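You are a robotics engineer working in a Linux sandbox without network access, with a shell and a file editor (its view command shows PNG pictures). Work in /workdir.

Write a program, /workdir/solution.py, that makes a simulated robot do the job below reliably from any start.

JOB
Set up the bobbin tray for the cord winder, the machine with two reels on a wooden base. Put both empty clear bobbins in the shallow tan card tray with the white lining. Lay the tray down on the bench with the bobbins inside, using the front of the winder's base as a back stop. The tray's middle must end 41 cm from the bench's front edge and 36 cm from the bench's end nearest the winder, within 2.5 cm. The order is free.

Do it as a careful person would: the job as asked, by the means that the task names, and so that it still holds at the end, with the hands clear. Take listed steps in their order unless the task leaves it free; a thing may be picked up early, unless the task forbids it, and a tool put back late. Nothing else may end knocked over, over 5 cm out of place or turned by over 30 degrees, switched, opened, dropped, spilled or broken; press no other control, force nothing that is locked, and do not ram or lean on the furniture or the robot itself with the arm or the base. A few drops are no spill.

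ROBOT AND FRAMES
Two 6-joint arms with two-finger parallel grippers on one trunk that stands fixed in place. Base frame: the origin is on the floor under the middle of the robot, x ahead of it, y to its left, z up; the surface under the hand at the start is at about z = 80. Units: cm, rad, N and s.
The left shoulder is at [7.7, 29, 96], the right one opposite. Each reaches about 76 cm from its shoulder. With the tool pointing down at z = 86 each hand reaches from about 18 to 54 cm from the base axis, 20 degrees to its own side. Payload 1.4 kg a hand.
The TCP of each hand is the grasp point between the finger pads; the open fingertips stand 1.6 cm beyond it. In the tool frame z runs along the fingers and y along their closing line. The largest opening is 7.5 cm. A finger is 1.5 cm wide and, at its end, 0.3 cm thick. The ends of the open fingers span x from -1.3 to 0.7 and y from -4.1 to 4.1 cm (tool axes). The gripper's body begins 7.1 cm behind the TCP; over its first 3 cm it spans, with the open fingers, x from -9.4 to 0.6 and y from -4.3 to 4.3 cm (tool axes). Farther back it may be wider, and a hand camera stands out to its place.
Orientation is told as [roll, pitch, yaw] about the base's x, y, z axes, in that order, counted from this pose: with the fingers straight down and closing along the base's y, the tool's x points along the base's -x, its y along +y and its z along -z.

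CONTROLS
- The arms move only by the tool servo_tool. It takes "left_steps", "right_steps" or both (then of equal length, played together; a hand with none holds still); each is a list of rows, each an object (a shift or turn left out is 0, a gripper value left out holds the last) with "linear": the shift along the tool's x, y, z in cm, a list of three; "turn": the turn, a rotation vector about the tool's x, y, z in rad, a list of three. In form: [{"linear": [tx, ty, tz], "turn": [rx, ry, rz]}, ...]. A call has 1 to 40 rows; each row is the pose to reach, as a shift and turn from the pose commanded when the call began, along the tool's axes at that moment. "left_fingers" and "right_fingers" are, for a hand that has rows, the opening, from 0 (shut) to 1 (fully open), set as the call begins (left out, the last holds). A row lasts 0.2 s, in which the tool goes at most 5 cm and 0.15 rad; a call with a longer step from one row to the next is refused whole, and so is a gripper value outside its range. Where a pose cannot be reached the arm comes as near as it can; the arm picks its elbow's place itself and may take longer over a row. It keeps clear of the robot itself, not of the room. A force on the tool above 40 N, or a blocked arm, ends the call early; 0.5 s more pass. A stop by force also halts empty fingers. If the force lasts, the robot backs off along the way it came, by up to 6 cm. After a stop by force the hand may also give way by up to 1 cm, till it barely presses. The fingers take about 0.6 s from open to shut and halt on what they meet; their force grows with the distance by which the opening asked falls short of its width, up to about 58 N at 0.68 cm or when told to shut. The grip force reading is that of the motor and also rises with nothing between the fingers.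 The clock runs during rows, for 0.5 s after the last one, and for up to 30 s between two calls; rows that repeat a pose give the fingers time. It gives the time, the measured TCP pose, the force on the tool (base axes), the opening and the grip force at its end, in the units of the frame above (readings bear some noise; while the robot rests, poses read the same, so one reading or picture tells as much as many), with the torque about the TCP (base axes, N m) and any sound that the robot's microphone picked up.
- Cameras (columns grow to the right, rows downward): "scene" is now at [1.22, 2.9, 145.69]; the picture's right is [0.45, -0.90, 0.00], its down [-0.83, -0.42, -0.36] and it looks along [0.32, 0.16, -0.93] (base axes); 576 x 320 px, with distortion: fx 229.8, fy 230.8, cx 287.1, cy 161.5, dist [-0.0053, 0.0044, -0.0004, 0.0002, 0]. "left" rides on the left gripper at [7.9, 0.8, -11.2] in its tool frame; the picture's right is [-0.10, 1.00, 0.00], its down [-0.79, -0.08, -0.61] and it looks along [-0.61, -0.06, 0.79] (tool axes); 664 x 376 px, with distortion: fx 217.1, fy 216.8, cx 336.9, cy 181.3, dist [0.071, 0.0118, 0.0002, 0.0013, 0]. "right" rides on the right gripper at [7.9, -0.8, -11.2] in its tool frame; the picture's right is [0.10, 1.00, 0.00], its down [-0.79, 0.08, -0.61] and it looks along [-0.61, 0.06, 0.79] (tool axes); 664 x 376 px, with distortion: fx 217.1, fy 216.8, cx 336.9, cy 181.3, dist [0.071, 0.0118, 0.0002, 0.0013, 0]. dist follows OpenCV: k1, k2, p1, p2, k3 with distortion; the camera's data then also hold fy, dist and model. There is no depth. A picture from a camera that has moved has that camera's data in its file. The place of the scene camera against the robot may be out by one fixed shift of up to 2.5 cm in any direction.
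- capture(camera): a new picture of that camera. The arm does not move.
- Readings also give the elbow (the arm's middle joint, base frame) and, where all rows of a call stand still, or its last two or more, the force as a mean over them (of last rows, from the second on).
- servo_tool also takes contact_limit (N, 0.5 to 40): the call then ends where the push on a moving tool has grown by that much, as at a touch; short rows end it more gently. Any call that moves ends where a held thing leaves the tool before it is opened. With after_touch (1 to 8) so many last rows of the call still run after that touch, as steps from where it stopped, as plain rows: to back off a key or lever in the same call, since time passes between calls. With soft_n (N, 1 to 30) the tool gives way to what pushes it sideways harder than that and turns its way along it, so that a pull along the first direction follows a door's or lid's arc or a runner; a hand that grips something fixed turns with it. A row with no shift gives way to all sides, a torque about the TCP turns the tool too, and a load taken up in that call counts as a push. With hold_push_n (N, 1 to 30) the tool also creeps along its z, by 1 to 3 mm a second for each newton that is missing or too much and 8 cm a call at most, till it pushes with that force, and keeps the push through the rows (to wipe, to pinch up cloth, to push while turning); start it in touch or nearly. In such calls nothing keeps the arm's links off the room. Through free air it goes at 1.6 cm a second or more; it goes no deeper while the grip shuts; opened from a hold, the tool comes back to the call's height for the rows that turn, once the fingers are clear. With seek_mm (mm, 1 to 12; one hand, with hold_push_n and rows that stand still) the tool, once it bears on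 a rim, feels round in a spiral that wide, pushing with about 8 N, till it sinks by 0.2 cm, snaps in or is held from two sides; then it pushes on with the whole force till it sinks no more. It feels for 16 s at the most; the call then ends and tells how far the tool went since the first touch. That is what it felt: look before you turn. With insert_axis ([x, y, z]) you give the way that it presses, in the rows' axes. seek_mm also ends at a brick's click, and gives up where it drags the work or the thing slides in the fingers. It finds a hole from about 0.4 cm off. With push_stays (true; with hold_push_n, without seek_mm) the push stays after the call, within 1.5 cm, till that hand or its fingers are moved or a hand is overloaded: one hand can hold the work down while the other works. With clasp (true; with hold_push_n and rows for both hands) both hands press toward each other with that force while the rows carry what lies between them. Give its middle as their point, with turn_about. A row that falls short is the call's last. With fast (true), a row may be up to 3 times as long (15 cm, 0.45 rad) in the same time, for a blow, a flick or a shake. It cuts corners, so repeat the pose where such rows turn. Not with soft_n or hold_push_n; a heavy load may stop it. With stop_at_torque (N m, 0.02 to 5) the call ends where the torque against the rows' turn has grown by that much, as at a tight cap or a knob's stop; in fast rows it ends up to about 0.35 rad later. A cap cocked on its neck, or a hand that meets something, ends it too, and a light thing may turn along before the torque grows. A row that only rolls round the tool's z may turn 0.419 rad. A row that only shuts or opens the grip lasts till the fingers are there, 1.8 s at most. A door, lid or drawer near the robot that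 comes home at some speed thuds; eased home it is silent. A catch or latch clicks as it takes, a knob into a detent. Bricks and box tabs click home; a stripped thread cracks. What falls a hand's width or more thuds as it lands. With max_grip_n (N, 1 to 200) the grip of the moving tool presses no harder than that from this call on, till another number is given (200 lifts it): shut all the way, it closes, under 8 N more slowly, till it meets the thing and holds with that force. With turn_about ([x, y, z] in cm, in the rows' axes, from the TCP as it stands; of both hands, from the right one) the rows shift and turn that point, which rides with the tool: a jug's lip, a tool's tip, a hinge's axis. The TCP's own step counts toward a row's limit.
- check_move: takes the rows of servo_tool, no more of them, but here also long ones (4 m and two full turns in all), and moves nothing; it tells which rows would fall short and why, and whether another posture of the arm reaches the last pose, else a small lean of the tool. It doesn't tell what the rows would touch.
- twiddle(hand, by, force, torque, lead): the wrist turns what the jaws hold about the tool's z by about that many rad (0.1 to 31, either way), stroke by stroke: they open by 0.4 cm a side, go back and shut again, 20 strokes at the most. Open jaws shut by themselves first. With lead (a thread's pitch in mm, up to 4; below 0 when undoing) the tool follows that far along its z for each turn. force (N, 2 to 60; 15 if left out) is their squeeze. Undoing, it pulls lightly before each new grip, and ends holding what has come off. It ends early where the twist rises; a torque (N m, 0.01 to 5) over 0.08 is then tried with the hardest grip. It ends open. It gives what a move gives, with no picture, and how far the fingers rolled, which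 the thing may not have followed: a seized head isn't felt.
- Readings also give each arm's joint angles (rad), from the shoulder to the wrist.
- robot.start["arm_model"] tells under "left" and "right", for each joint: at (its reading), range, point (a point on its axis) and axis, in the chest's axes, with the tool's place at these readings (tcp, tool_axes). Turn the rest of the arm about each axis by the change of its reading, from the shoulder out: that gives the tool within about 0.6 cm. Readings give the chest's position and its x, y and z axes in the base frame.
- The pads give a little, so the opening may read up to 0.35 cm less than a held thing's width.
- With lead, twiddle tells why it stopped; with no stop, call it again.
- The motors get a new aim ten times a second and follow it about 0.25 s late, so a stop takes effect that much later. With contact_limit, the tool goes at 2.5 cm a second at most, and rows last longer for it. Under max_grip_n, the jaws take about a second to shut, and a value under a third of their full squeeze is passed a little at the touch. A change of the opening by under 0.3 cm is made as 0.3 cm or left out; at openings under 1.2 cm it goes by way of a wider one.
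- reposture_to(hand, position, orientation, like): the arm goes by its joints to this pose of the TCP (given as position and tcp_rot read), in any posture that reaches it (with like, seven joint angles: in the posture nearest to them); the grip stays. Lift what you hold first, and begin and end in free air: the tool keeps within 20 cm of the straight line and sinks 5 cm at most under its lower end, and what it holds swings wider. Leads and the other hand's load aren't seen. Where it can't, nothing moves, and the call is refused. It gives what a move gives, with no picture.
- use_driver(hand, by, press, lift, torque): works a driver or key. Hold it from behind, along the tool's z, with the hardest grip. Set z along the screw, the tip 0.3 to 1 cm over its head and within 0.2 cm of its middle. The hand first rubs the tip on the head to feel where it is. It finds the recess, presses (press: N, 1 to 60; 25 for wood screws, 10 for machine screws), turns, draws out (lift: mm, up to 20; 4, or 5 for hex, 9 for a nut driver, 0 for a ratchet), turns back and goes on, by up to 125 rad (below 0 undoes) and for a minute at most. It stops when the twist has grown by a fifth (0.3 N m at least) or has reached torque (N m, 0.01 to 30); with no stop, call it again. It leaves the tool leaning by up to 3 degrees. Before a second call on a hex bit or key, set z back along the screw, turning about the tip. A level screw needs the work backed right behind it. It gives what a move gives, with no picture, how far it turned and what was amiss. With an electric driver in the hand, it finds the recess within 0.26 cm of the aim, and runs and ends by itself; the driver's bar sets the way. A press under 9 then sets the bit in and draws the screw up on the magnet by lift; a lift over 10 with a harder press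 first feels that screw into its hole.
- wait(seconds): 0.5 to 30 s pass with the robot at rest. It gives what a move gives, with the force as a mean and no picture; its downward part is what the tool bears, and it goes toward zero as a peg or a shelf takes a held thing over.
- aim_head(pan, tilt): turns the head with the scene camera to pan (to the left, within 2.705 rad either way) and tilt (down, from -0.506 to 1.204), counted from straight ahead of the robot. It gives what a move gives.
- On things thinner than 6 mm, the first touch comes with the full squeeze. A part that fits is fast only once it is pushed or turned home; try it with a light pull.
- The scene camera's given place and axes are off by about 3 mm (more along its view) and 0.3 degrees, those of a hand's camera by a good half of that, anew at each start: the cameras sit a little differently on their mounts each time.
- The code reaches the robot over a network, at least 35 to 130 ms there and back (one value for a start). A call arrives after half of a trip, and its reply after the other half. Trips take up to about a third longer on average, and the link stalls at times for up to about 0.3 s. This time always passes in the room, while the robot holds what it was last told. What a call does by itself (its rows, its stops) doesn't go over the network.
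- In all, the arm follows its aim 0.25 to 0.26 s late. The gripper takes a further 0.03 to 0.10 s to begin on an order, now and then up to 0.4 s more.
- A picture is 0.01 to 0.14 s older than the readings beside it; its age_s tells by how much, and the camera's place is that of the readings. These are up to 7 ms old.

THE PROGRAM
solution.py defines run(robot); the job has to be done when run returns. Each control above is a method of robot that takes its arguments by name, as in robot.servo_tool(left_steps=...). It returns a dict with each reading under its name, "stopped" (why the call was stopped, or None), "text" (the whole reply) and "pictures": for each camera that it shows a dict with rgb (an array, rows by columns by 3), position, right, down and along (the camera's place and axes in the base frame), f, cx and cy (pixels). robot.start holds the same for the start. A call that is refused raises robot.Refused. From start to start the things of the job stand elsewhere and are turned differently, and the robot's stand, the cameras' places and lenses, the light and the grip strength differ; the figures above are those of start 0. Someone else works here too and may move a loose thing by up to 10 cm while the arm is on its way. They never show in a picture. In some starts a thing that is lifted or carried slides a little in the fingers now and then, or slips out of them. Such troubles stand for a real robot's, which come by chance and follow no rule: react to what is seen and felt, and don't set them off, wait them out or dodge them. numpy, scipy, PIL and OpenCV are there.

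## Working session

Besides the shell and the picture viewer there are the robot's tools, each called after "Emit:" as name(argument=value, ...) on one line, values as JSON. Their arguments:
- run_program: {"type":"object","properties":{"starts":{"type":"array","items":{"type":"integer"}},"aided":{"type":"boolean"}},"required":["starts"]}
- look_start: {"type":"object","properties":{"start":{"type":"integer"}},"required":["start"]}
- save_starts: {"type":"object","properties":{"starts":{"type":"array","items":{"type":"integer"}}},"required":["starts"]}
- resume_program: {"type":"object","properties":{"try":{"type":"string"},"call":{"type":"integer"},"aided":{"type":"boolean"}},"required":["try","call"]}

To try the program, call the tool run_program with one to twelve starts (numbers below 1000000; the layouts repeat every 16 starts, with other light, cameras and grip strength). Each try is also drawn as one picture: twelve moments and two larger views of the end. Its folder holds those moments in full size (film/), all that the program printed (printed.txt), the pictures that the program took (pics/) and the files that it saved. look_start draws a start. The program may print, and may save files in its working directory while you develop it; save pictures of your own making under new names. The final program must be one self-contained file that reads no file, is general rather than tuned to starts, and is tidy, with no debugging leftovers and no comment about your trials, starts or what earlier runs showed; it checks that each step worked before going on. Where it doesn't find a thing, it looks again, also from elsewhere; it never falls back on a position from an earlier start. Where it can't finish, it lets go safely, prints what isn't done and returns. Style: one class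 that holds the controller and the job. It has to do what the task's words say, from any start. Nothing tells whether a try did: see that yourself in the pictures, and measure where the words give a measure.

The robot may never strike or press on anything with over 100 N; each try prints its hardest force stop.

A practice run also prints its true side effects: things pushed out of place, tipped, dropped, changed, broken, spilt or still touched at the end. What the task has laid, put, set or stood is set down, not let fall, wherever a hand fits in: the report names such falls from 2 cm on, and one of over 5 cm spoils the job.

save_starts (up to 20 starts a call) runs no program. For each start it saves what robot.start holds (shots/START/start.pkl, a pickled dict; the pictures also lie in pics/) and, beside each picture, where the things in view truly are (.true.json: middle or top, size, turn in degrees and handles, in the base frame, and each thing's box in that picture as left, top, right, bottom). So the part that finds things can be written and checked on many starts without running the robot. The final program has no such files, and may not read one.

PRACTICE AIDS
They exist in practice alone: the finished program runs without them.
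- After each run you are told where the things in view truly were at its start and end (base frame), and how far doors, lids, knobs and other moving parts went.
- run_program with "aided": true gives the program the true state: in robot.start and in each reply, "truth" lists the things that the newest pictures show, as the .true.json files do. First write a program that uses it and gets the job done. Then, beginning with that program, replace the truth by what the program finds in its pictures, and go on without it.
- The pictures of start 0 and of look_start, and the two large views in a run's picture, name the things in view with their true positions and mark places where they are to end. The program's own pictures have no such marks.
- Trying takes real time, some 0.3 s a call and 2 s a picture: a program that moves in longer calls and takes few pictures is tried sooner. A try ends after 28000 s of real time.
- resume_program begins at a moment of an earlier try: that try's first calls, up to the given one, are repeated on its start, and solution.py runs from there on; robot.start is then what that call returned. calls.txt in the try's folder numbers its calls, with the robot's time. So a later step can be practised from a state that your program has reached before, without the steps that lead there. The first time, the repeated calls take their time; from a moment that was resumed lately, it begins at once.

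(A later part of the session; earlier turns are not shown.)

View /workdir/v/a.png

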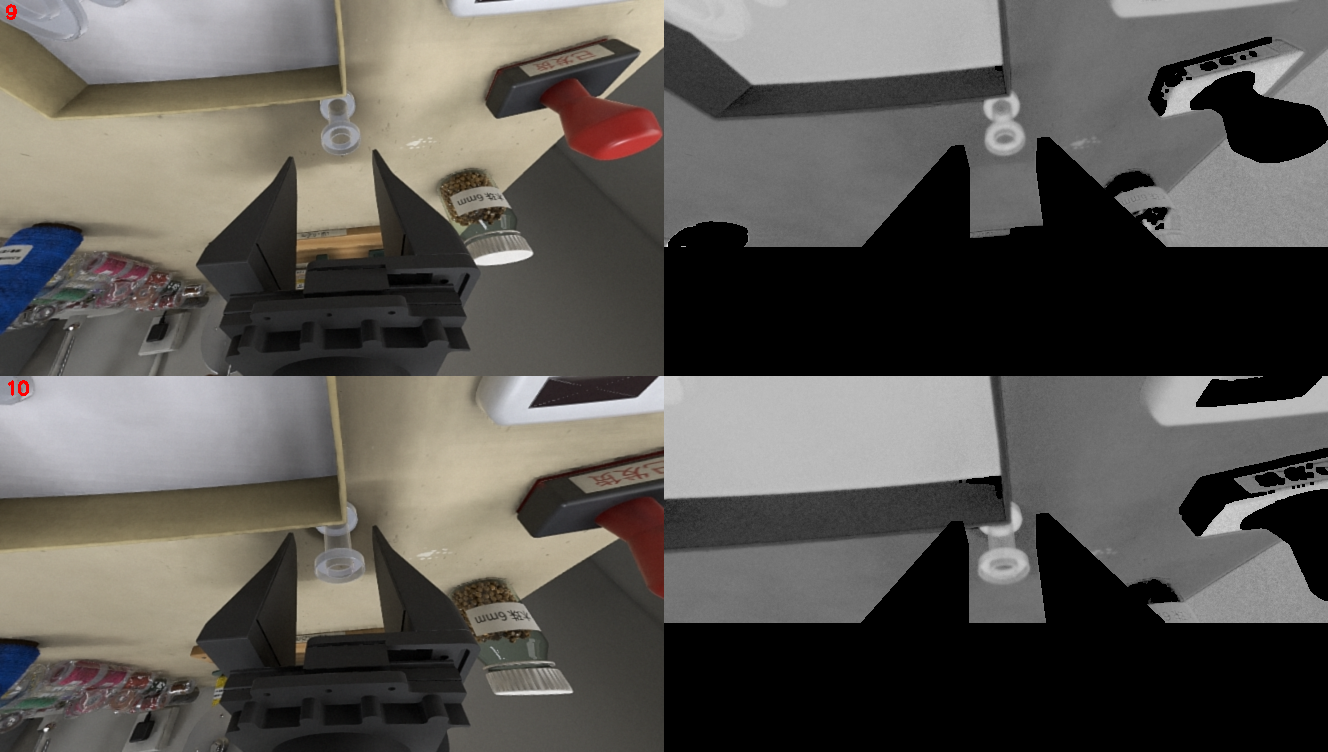

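```bash
cd /workdir; ls; ls dev runs; wc -l dev/see.py dev/job.py; cat dev/see.py
```

```text
dev
pics
runs
shots
solution.py
start0
v
dev:
base.py
build.sh
hook.py
job.py
kin.py
see.py
see0.py
show.py
summ.py
t1.py
t2.py
t3.py
t4.py
t5.py
t6.py
t7.py
tl.py
util.py

runs:
002_start0
003_start0
004_start1
004_start2
004_start5
004_start6
004_start8
004_start9
005_start2
006_start0
006_start1
006_start3
006_start4
006_start6
006_start7
  555 dev/see.py
  439 dev/job.py
  994 total
"""Puts both empty bobbins into the card tray and lays the tray against the winder's base.

Things are found by fitting their rendered shapes to the blue-yellow tint of a picture, which
shading does not change. All places are kept in the scene camera's frame; a look at the tray tells
each hand how its readings differ from that frame. Units: cm, N, and degrees unless said otherwise.
"""
from itertools import product
from types import SimpleNamespace

import cv2
import numpy as np
from scipy.ndimage import map_coordinates, maximum_filter
from scipy.spatial.transform import Rotation
from scipy.special import expit

# The job and its things.
BENCH_Z = 80.0
FROM_FRONT, FROM_END, TOLERANCE = 41.0, 36.0, 2.5
TRAY_HALF, TRAY_HEIGHT, CARD = np.array([5.25, 8.65]), 3.75, 0.25
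BOBBIN_LENGTH, FLANGE_RADIUS, FLANGE_THICKNESS, CORE_RADIUS = 4.4, 1.45, 0.5, 0.75

# Blue tint of each surface over that of the bench, and how far a pixel may differ from it.
LINING_TINT, INNER_WALL_TINT, OUTER_WALL_TINT = 0.22, -0.17, -0.13
FLANGE_TINT, TINT_ON_LINING, CORE_SHARE, TINT_NOISE = 0.22, 0.035, 0.35, 0.04

# The robot. A finger's corners are in tool axes, with y counted from its pad.
SIDE = {"left": 1, "right": -1}
POINTING_DOWN = np.diag([-1.0, 1.0, -1.0])
FULL_GAP = 7.5
FINGER = np.array([[x, y, z] for z, xs, thickness in ((1.7, (-1.0, 1.0), 0.4),
                                                       (-6.6, (-6.5, 1.0), 2.8))
                   for x in xs for y in (0.0, thickness)])
BODY = np.array(list(product((-9.4, -4.0, 1.0), (-4.6, 0.0, 4.6), (-7.0, -12.0))))
HAND_CAMERA = np.array(list(product((5.5, 10.0), (-2.8, 2.8), (-9.0, -13.0))))
GRIPPER_TOP_ROW = 250
SHOULDER, PARKED = np.array([7.7, 29.0]), np.array([27.0, 38.0, 102.0])
TRAVEL_Z, TALLEST = 97.0, 14.0

# Where to look from: the head's pan and tilt (rad), then a left hand's x, y and yaw.
HEAD_AIMS = ((0.0, 1.0), (0.45, 1.0), (-0.45, 1.0))
HAND_AIMS = ((32, 20, 0), (46, 20, 0), (50, 8, -60), (32, 0, -20), (48, -4, -40))

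BOBBIN_GRIP_N, TRAY_GRIP_N, TRAY_OPENING = 15, 30, 2.6
ROUNDS = 14

UP = np.array([0.0, 0.0, 1.0])
CELL = 0.4
PLAN_X, PLAN_Y = np.arange(8.0, 95.0, CELL), np.arange(-65.0, 65.0, CELL)
PLAN = np.dstack(np.meshgrid(PLAN_X, PLAN_Y, indexing="ij"))


# ---------------------------------------------------------------------------------- geometry

def frame(place=(0, 0, 0), axes=np.eye(3)):
    matrix = np.eye(4)
    matrix[:3, :3], matrix[:3, 3] = axes, place
    return matrix


def turn(axes, *angles):
    return Rotation.from_euler(axes, np.squeeze(angles), degrees=True).as_matrix()


def pointing(pitch, yaw):
    """Tool axes with the fingers raised forward from straight down, then turned to the left."""
    return turn("yz", -pitch, yaw) @ POINTING_DOWN


def place_of(pose):
    return pose[:3, 3]


def yaw_of(pose):
    return np.degrees(np.arctan2(-pose[0, 1], pose[1, 1]))


def pitch_of(pose):
    return np.degrees(np.arccos(np.clip(-pose[2, 2], -1, 1)))


def difference(a, b):
    """The distance and the angle between two poses."""
    return (np.linalg.norm(place_of(a) - place_of(b)),
            np.degrees(Rotation.from_matrix(a[:3, :3] @ b[:3, :3].T).magnitude()))


def offset_by(pose, offset):
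    """A pose shifted by the offset, and turned by it about its own origin."""
    return frame(place_of(pose) + place_of(offset), offset[:3, :3] @ pose[:3, :3])


def at_height(pose, z):
    return shifted(pose, (z - pose[2, 3]) * UP)


def backed_off(pose, z):
    """A tool pose drawn back along the fingers to the height z."""
    return pose @ frame([0, 0, (z - pose[2, 3]) / pose[2, 2]])


def shifted(pose, by):
    return frame(by) @ pose


def carry_over(pose, points):
    return np.asarray(points) @ pose[:3, :3].T + pose[:3, 3]


def wrapped(angle, period=360):
    return (angle + period / 2) % period - period / 2


def rectangle(half, z):
    return np.c_[np.array([[-1, -1], [1, -1], [1, 1], [-1, 1]]) * half, np.full(4, z)]


def rings(radius, apart):
    """Points on two circles round the z axis."""
    return np.array([[radius * np.cos(a), radius * np.sin(a), z] for z in (-apart / 2, apart / 2)
                     for a in np.linspace(0, 2 * np.pi, 12, endpoint=False)])


def finger_corners(gap, side):
    return (FINGER + [0, gap / 2, 0]) * [1, side, 1]


# ---------------------------------------------------------------------------------- pictures

def make_view(picture, correction, tool=None, gap=0.0):
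    """A picture with each pixel's ray, its tints over the bench's, and the gripper masked out."""
    u, _, vt = np.linalg.svd(np.array([picture[key] for key in ("right", "down", "along")]).T)
    view = SimpleNamespace(
        camera=correction @ frame(picture["position"], u @ vt), focal=picture["f"],
        dist=np.array(picture["dist"], float),
        lens=np.array([[picture["f"], 0, picture["cx"]], [0, picture["fy"], picture["cy"]],
                       [0, 0, 1]]))
    height, width = picture["rgb"].shape[:2]
    pixels = np.dstack(np.meshgrid(np.arange(width), np.arange(height))).astype(np.float32)
    flat = cv2.undistortPointsIter(pixels.reshape(-1, 1, 2), view.lens, view.dist, None, None,
                                   (cv2.TERM_CRITERIA_COUNT, 15, 0)).reshape(height, width, 2)
    rays = np.dstack([flat, np.ones((height, width))]) @ view.camera[:3, :3].T
    view.rays = rays / np.linalg.norm(rays, axis=2, keepdims=True)

    clear = np.ones((height, width), np.uint8)
    if tool is not None:
        clear[GRIPPER_TOP_ROW:] = 0
        for side in (1, -1):
            outline = project(view, carry_over(tool, finger_corners(gap, side)))
            cv2.fillConvexPoly(clear, cv2.convexHull(outline.astype(np.int32)), 0)
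    view.clear = cv2.erode(clear, np.ones((7, 7), np.uint8)) > 0

    logs = np.log(picture["rgb"].astype(np.float32) + 4)
    ground = ground_of(view, BENCH_Z)
    ahead = view.clear & (np.abs(ground[..., :2] - [48, -5]) < [20, 35]).all(axis=2)
    sample = ahead if ahead.sum() > 500 else view.clear
    view.blue = over_commonest(logs[..., 2] - logs[..., :2].mean(axis=2), sample)
    view.red = over_commonest(logs[..., 0] - logs[..., 1], sample)
    view.light = logs.mean(axis=2) - np.median(logs.mean(axis=2)[sample])
    blue, red, light = (cv2.GaussianBlur(a, (0, 0), 1.2) for a in (view.blue, view.red, view.light))
    view.bare = view.clear & (np.abs(blue) < 0.07) & (np.abs(red) < 0.07) & (light > -1.0)
    view.wood = view.clear & (red - 0.3 * blue > 0.2) & (blue < -0.15)
    foreign = view.wood | (np.abs(red + 0.3 * blue) > 0.1) | (np.abs(blue) > 0.45) | (light < -1.2)
    view.usable = view.clear & (cv2.dilate(foreign.astype(np.uint8), np.ones((3, 3), np.uint8)) == 0)
    return view


def over_commonest(image, where):
    values = cv2.blur(image, (5, 5))[where]
    counts, edges = np.histogram(values, np.arange(-1.5, 1.5, 0.02))
    peak = edges[np.convolve(counts, np.ones(3), "same").argmax()] + 0.01
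    return image - np.float32(np.median(values[np.abs(values - peak) < 0.05]))


def project(view, points):
    """Pixels of points; those far to the side of the camera or behind it fall outside."""
    local = carry_over(np.linalg.inv(view.camera), points)
    depth = np.maximum(local[..., 2], 0.4 * np.linalg.norm(local[..., :2], axis=-1) + 1e-6)
    x, y = local[..., 0] / depth, local[..., 1] / depth
    k1, k2, p1, p2, k3 = view.dist
    r2 = x * x + y * y
    gain = 1 + r2 * (k1 + r2 * (k2 + r2 * k3))
    bent = np.stack([x * gain + 2 * p1 * x * y + p2 * (r2 + 2 * x * x),
                     y * gain + 2 * p2 * x * y + p1 * (r2 + 2 * y * y)], axis=-1)
    return bent * np.diag(view.lens)[:2] + view.lens[:2, 2]


def ground_of(view, z):
    """Where each pixel's ray meets the level z."""
    origin = place_of(view.camera)
    return origin + view.rays * ((z - origin[2]) / np.minimum(view.rays[..., 2:], -1e-3))


def read_at(view, image, points, outside=0.0):
    pixels = project(view, points)
    return map_coordinates(image.astype(np.float32), [pixels[..., 1], pixels[..., 0]], order=1,
                           cval=outside)


def from_above(view, image, z):
    """The image as it would lie on the level z, on the grid PLAN."""
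    return read_at(view, image, np.dstack([PLAN, np.full(PLAN.shape[:2], z)]))


def blur_within(image, mask, sigma):
    weight = mask.astype(np.float32)
    return (cv2.GaussianBlur(image.astype(np.float32) * weight, (0, 0), sigma)
            / np.maximum(cv2.GaussianBlur(weight, (0, 0), sigma), 1e-3))


def disc(radius):
    return cv2.getStructuringElement(cv2.MORPH_ELLIPSE, (2 * round(radius) + 1,) * 2)


def peaks_of(image, above, apart):
    """Row and column of each local maximum over a level, the highest first."""
    found = np.argwhere((image == maximum_filter(image, apart)) & (image > above))
    return found[np.argsort(-image[tuple(found.T)])]


def fit(model, seen, values, prior, spread, step, rounds):
    """Robust Gauss-Newton fit of model(values) to the seen tints, held to a prior by spread."""
    for _ in range(rounds):
        drawn = model(values)
        error = seen - drawn
        slopes = np.array([(model(values + d) - drawn) / d.sum() for d in np.diag(step)])
        weighted = slopes / (TINT_NOISE ** 2 + error ** 2) * min(1.0, 150 / len(seen))
        change = np.linalg.solve(weighted @ slopes.T + np.diag(spread ** -2.0),
                                 weighted @ error + (prior - values) / spread ** 2)
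        values = values + change
        if (np.abs(change) < 0.3 * step).all():
            break
    return values


# ---------------------------------------------------------------------------------- the tray

def tray_depths(view, tray, rays):
    """How many pixels each ray lies inside the tray's outline, its mouth and its seen lining."""
    def depth_in_hull(corners, pairs):
        sights = carry_over(tray, corners) - place_of(view.camera)
        normals = np.cross(sights[pairs[0]], sights[pairs[1]])
        normals /= np.linalg.norm(normals, axis=1, keepdims=True) + 1e-12
        normals *= np.sign(normals @ sights.mean(axis=0))[:, None]
        bounding = normals[(normals @ sights.T).min(axis=1) > -1e-6]
        return view.focal * np.minimum.reduce([rays @ n for n in bounding] or [rays[..., 0] - 9])

    box = np.vstack([rectangle(TRAY_HALF, 0), rectangle(TRAY_HALF, TRAY_HEIGHT)])
    mouth = depth_in_hull(rectangle(TRAY_HALF - CARD, TRAY_HEIGHT), np.triu_indices(4, 1))
    floor = depth_in_hull(rectangle(TRAY_HALF - CARD, CARD), np.triu_indices(4, 1))
    return depth_in_hull(box, np.triu_indices(8, 1)), mouth, np.minimum(mouth, floor)


def tray_tint(view, tray, rays, blur, tints):
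    outline, mouth, lining = (expit(d / (0.6 * blur)) for d in tray_depths(view, tray, rays))
    return tints @ np.array([lining, mouth - lining, outline - mouth]).reshape(3, -1)


def fit_tray(view, guess, rise, tilt):
    """The tray near a guess, free to rise and to tilt by about so much; None if out of sight."""
    def pose(values):
        return frame(place_of(guess) + values[:3], turn("xyz", *values[3:6]) @ guess[:3, :3])

    values = prior = np.r_[np.zeros(6), LINING_TINT, INNER_WALL_TINT, OUTER_WALL_TINT]
    spread = np.array([5, 5, rise, tilt, tilt, 20, 0.03, 0.03, 0.03])
    step = np.array([0.03, 0.03, 0.03, 0.15, 0.15, 0.15, 0.01, 0.01, 0.01])
    scale = view.focal / np.linalg.norm(place_of(guess) - place_of(view.camera))
    for blur in np.maximum(np.array([0.9, 0.5, 0.25, 0.1]) * scale, 0.7):
        depths = np.array(tray_depths(view, pose(values), view.rays))
        band = np.flatnonzero(view.usable & (np.abs(depths).min(axis=0) < 2.5 * blur + 1.5)
                              & (depths[0] > -2.5 * blur - 1.5))
        if len(band) < 150:
            return None
        band = band[::1 + len(band) // 2500]
        rays = view.rays.reshape(-1, 3)[band]
        seen = blur_within(view.blue, view.usable, blur).ravel()[band]

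        def model(v):
            return tray_tint(view, pose(v), rays, np.hypot(blur, 0.9), v[6:])
        values = fit(model, seen, values, prior, spread, step, 10)
    match = 1 - np.abs(seen - model(values)).sum() / np.abs(seen - np.median(seen)).sum()
    return SimpleNamespace(pose=pose(values), tints=values[6:], match=match)


def tray_guesses(view):
    """A pose for each white patch of about the lining's size with card around it."""
    middle = BENCH_Z + TRAY_HEIGHT / 2
    tint = from_above(view, blur_within(view.blue, view.usable, 0.8) * view.usable, middle)
    count, labels = cv2.connectedComponents((tint > LINING_TINT / 2).astype(np.uint8))
    for label in range(1, count):
        patch = labels == label
        if not 25 < patch.sum() * CELL ** 2 < 200:
            continue
        around = (cv2.dilate(patch.astype(np.uint8), np.ones((9, 9), np.uint8)) > 0) & ~patch
        if (tint[around] < OUTER_WALL_TINT / 2).mean() > 0.12:
            centre, sides, angle = cv2.minAreaRect(PLAN[patch].astype(np.float32))
            yaw = wrapped(angle + (90 if sides[0] > sides[1] else 0), 180)
            yield frame([*centre, BENCH_Z], turn("z", yaw))


def find_tray(view, rise, tilt, expected=None):
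    best = None if expected is None else fit_tray(view, expected, rise, tilt)
    if best is None or best.match < 0.7:
        fits = [best] + [fit_tray(view, guess, rise, tilt) for guess in tray_guesses(view)]
        best = max(filter(None, fits), key=lambda found: found.match, default=None)
    return best if best is not None and best.match > 0.55 else None


# ---------------------------------------------------------------------------------- the bobbins

def height_of_middle(lying):
    return FLANGE_RADIUS if lying else BOBBIN_LENGTH / 2


def bobbin_pose(place, yaw, lying):
    """The bobbin's own frame, with z along its axis; a lying one's axis is y turned by yaw."""
    return frame(place, turn("xz", 90 * lying, yaw))


def width_of(bobbin, grasp):
    """How wide a bobbin is along the closing line of a grasp."""
    along = abs(bobbin_pose(bobbin.place, bobbin.yaw, bobbin.lying)[:3, 2] @ grasp[:3, 1])
    return BOBBIN_LENGTH if along > 0.7 else 2 * FLANGE_RADIUS


def draw_bobbin(view, pose, corner, shape, blur):
    """How much of each pixel of a window the bobbin covers; the clear core counts for less."""
    fine = int(np.clip(160 // max(shape), 2, 6))
    angles = np.linspace(0, 2 * np.pi, 20, endpoint=False)
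    ends = np.array([1, 1, -1, -1]) * BOBBIN_LENGTH / 2 - np.array([0, 1, -1, 0]) * FLANGE_THICKNESS
    circles = np.array([[np.c_[r * np.cos(angles), r * np.sin(angles), np.full(20, z)]
                         for z in ends] for r in (FLANGE_RADIUS, CORE_RADIUS)])
    rims, bores = ((project(view, carry_over(pose, circles)) - corner + 0.5) * fine - 0.5) * 16

    def filled(points):
        image = np.zeros(np.array(shape) * fine, np.uint8)
        hull = cv2.convexHull(points.reshape(-1, 2).round().astype(np.int32))
        return cv2.fillConvexPoly(image, hull, 255, cv2.LINE_8, 4)

    cover = filled(bores) & int(255 * CORE_SHARE)
    for a, b in ((0, 1), (2, 3)):
        cover |= filled(rims[[a, b]]) & ~(filled(bores[a]) & filled(bores[b]))
    cover = cv2.resize(cover.astype(np.float32) / 255, shape[::-1], interpolation=cv2.INTER_AREA)
    return cv2.GaussianBlur(cover, (0, 0), blur)


def fit_bobbin(view, backdrop, place, yaw, lying, rise):
    """A standing or lying bobbin near a place, and how much of the tint there it explains."""
    height = height_of_middle(lying)
    values = prior = np.array([place[0], place[1], BENCH_Z + height, yaw, FLANGE_TINT, 0.0])
    scale = view.focal / np.linalg.norm(values[:3] - place_of(view.camera))
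    around = project(view, values[:3] + np.vstack([rectangle(4, -height), rectangle(4, height)]))
    corner = np.maximum(around.min(axis=0), 0).astype(int)
    window = np.s_[corner[1]:max(0, int(around[:, 1].max())),
                   corner[0]:max(0, int(around[:, 0].max()))]
    usable, behind = view.usable[window], backdrop[window]
    if usable.sum() < 60:
        return None

    def cover(v, blur):
        return draw_bobbin(view, bobbin_pose(v[:3], v[3], lying), corner, usable.shape, blur)

    spread = np.array([3, 3, rise, 60 if lying else 0.01, 0.05, 0.03])
    step = np.array([0.4 / scale, 0.4 / scale, 0.4 / scale, 3, 0.01, 0.01])
    for blur in np.maximum(np.array([0.6, 0.25, 0.05]) * scale, 0.5):
        near = usable & (cover(values, max(blur + 0.2 * scale, 0.6 * scale)) > 0.02)
        if near.sum() < 40:
            return None
        seen = blur_within(view.blue[window] - behind, usable, blur)[near]

        def model(v):
            return v[5] + cover(v, np.hypot(blur, 0.8))[near] * (v[4] - 0.5 * behind[near])
        values = fit(model, seen, values, prior, spread, step, 8)
    covered = cover(values, 0.6)
    if (covered[usable].sum() < max(0.6 * covered.sum(), 0.9 * covered[view.clear[window]].sum(), 5)
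            or not 0.12 < values[4] < 0.36 or abs(values[5]) > 0.08):
        return None
    match = 1 - ((seen - model(values)) ** 2).mean() / seen.var()
    return SimpleNamespace(place=values[:3], yaw=values[3], lying=lying, match=match)


def tray_backdrop(view, tray):
    if tray is None:
        return np.zeros_like(view.blue)
    return tray_tint(view, tray.pose, view.rays, 1.0, tray.tints).reshape(view.blue.shape)


def find_bobbins(view, tray, rise, near=None, within=np.inf):
    """The bobbins on the bench, the likeliest first."""
    backdrop = tray_backdrop(view, tray)
    extra = np.maximum(view.blue - backdrop, 0) * view.usable * (backdrop < LINING_TINT / 2)
    layers = sum(from_above(view, extra, BENCH_Z + z) for z in (0.3, 2.0, 4.0)) / 3
    other = from_above(view, view.usable & ~view.bare & (np.abs(backdrop) < 0.01), BENCH_Z + 2)
    found = []
    for cell in peaks_of(cv2.GaussianBlur(layers, (0, 0), 1.1 / CELL), 0.045, 7):
        place = PLAN[tuple(cell)]
        distance = np.linalg.norm(PLAN - place, axis=2)
        if (near is not None and np.linalg.norm(place - near[:2]) > within
                or other[(distance > 4) & (distance < 5.5)].mean() > 0.4):
            continue
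        fits = [fit_bobbin(view, backdrop, place, 0, False, rise)]
        if fits[0] is None or fits[0].match < 0.88:
            fits += [fit_bobbin(view, backdrop, place, yaw, True, rise) for yaw in (0, 45, 90, 135)]
        found += sorted(filter(None, fits), key=lambda bobbin: -bobbin.match)[:1]
    bobbins = []
    for bobbin in sorted(found, key=lambda bobbin: -bobbin.match):
        if bobbin.match > 0.6 and all(np.linalg.norm(bobbin.place - b.place) > 2.5 for b in bobbins):
            bobbins.append(bobbin)
    return bobbins


def find_bobbins_inside(view, tray):
    """The bobbins in the tray, as poses in the tray's own frame."""
    outline, mouth, lining = tray_depths(view, tray.pose, view.rays)
    scale = view.focal / np.linalg.norm(place_of(tray.pose) - place_of(view.camera))
    known = view.usable & (np.abs([outline, mouth, lining]).min(axis=0) > 1 + 0.15 * scale)
    on_lining = known & (lining > 0)
    if not on_lining.any():
        return []
    faint = np.where(on_lining, blur_within(view.blue, on_lining, 0.15 * scale), 1)
    faint = cv2.morphologyEx(faint, cv2.MORPH_TOPHAT, disc(2.1 * scale))
    faint = (faint - np.median(faint[on_lining])) / TINT_ON_LINING
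    strong = blur_within(view.blue - tray_backdrop(view, tray), known & ~on_lining, 0.15 * scale)
    evidence = np.clip(np.where(on_lining, faint, strong / FLANGE_TINT), -0.5, 1)

    flanges = rings((FLANGE_RADIUS + CORE_RADIUS) / 2, BOBBIN_LENGTH - FLANGE_THICKNESS)
    poses = []
    for lying, yaw in [(False, 0)] + [(True, yaw) for yaw in range(0, 180, 30)]:
        pose = bobbin_pose([0, 0, CARD + height_of_middle(lying)], yaw, lying)
        room = TRAY_HALF - CARD - carry_over(pose, flanges)[:, :2].max(axis=0)
        poses += [shifted(pose, [x, y, 0]) for x in np.linspace(-room[0], room[0], 25)
                  for y in np.linspace(-room[1], room[1], 45)]
    poses = np.array(poses)
    points = carry_over(tray.pose, flanges @ poses[:, :3, :3].transpose(0, 2, 1)
                        + poses[:, None, :3, 3])
    weight = np.where(points[..., 2] > place_of(tray.pose)[2] + TRAY_HEIGHT,
                      read_at(view, known, points), read_at(view, known & (mouth > 0), points))
    found, free = [], np.ones(len(poses), bool)
    while len(found) < 2:
        score = free * (weight * read_at(view, evidence, points)).sum(axis=1) / (weight.sum(axis=1) + 4)
        best = (score * (1 + 0.2 * poses[:, 2, 2])).argmax()
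        if score[best] < 0.45:
            break
        found.append(poses[best])
        free &= np.linalg.norm(poses[:, :2, 3] - poses[best, :2, 3], axis=1) > 1.8 * FLANGE_RADIUS
        hull = cv2.convexHull(project(view, points[best]).astype(np.int32))
        cv2.fillConvexPoly(evidence, hull, 0)
        cv2.polylines(evidence, [hull], True, 0, int(scale))
    return found


# ---------------------------------------------------------------------------------- the bench

def find_edge(view, start, heading, length):
    """Where the bare bench first ends in a line of some length, going from start toward a heading.

    Gives the line's outward normal and its distance from the origin along that, or None.
    """
    out, along = np.arange(2.0, 70.0, 0.2), np.arange(-60.0, 60.0, 0.5)
    light = cv2.GaussianBlur(np.exp(view.light), (0, 0), 0.7)
    angles, support = heading + np.arange(-10, 10.1, 0.5), []
    for angle in angles:
        normal, tangent, _ = turn("z", angle).T
        points = start + out[:, None, None] * normal + along[:, None] * tangent
        level, bare = read_at(view, light, points, np.nan), read_at(view, view.bare, points)
        drop = np.nan_to_num((level[6:-4] - level[10:]) / level[:-10])
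        support.append(np.pad((np.tanh(drop / 0.25) * bare[:-10]).sum(axis=1) * 0.5, (8, 2)))
    lengths, best_angles = np.max(support, axis=0), angles[np.argmax(support, axis=0)]
    edges = peaks_of(lengths, max(length, lengths.max() / 3), 21)
    if not len(edges):
        return None
    normal = turn("z", best_angles[edges.min()])[:, 0]
    return normal, normal @ start + out[edges.min()]


def find_winder(view, tray):
    """The middle of the front of the nearest wide wooden thing behind the tray, or None."""
    wood = (from_above(view, view.wood, BENCH_Z) > 0.5) & (PLAN[..., 0] > place_of(tray)[0])
    wood = cv2.morphologyEx(wood.astype(np.uint8), cv2.MORPH_OPEN, disc(2))
    boxes = cv2.connectedComponentsWithStats(wood)[2][1:, :4]
    fronts = [(row, column + width // 2) for column, row, width, _ in boxes if width * CELL > 20]
    return np.r_[PLAN[min(fronts)], BENCH_Z] if fronts else None


def find_goal(view, tray):
    """The tray's pose at the asked place, and how far behind that the winder's base stops it."""
    winder = find_winder(view, tray)
    if winder is None:
        return None
    front = find_edge(view, place_of(tray), 180, 30)
    foot = find_edge(view, winder - [7, 0, 0], 0, 12)
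    ends = list(filter(None, (find_edge(view, place_of(tray), side, 30) for side in (90, -90))))
    if front is None or foot is None or not ends:
        return None
    end = min(ends, key=lambda edge: edge[1] - edge[0] @ winder)
    middle = np.linalg.solve([front[0], end[0], UP],
                             [front[1] - FROM_FRONT, end[1] - FROM_END, BENCH_Z])
    to_stop = foot[1] - foot[0] @ middle - TRAY_HALF[0]
    if abs(to_stop) > 2 * TOLERANCE:
        return None
    return frame(middle, turn("z", np.degrees(np.arctan2(-front[0][1], -front[0][0])))), to_stop


def clutter_heights(view):
    """For each cell of PLAN, the highest that a thing standing there could be, by this view."""
    taken = cv2.morphologyEx((~view.bare).astype(np.uint8), cv2.MORPH_CLOSE, np.ones((5, 5), np.uint8))
    levels = np.arange(0.0, TALLEST, 1.0)
    maybe = [read_at(view, taken, np.dstack([PLAN, np.full(PLAN.shape[:2], BENCH_Z + z)]), 1.0) > 0.5
             for z in levels]
    return cv2.dilate(np.logical_and.accumulate(maybe).sum(axis=0).astype(np.float32), disc(1))


def height_at(heights, points):
    cells = (points[..., :2] - PLAN[0, 0]) / CELL
    return map_coordinates(heights, [cells[..., 0], cells[..., 1]], order=1)


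def within_of(place, radius):
    return np.linalg.norm(PLAN - place[:2], axis=2) < radius


# ---------------------------------------------------------------------------------- the arms

def gripper_points(gap):
    tips, roots = np.split(finger_corners(gap, 1), 2)
    finger = np.linspace(tips, roots, 7).reshape(-1, 3)
    return np.vstack([finger, finger * [1, -1, 1], BODY, HAND_CAMERA])


def crowding(heights, pose, points):
    """How deep the tool's points would lie in what may stand on the bench."""
    points = carry_over(pose, points)
    return 0.2 * np.maximum(height_at(heights, points) - (points[:, 2] - BENCH_Z), 0).sum()


def solve_arm(model, pose):
    """Joint angles that bring the tool to a pose given in the chest's axes, or None."""
    rest, points, axes = (np.array(model[key], float) for key in ("at", "point", "axis"))
    low, high = np.array(model["range"], float).T
    angles = rest.copy()
    for _ in range(30):
        chain, lines = np.eye(4), []
        for point, axis, change in zip(points, axes, angles - rest):
            lines.append((carry_over(chain, point), chain[:3, :3] @ axis))
            rotation = cv2.Rodrigues(axis * change)[0]
            chain = chain @ frame(point - rotation @ point, rotation)
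        tool = chain @ frame(model["tcp"], np.array(model["tool_axes"]).T)
        error = np.r_[place_of(pose) - place_of(tool),
                      20 * cv2.Rodrigues(pose[:3, :3] @ tool[:3, :3].T)[0].ravel()]
        if np.linalg.norm(error) < 0.1:
            return angles
        pivots, directions = np.array(lines).transpose(1, 0, 2)
        slopes = np.hstack([np.cross(directions, place_of(tool) - pivots), 20 * directions])
        change = np.linalg.solve(slopes @ slopes.T + np.eye(len(rest)), slopes @ error)
        angles = np.clip(angles + change * min(1, 0.5 / np.abs(change).max()), low, high)
    return None
```

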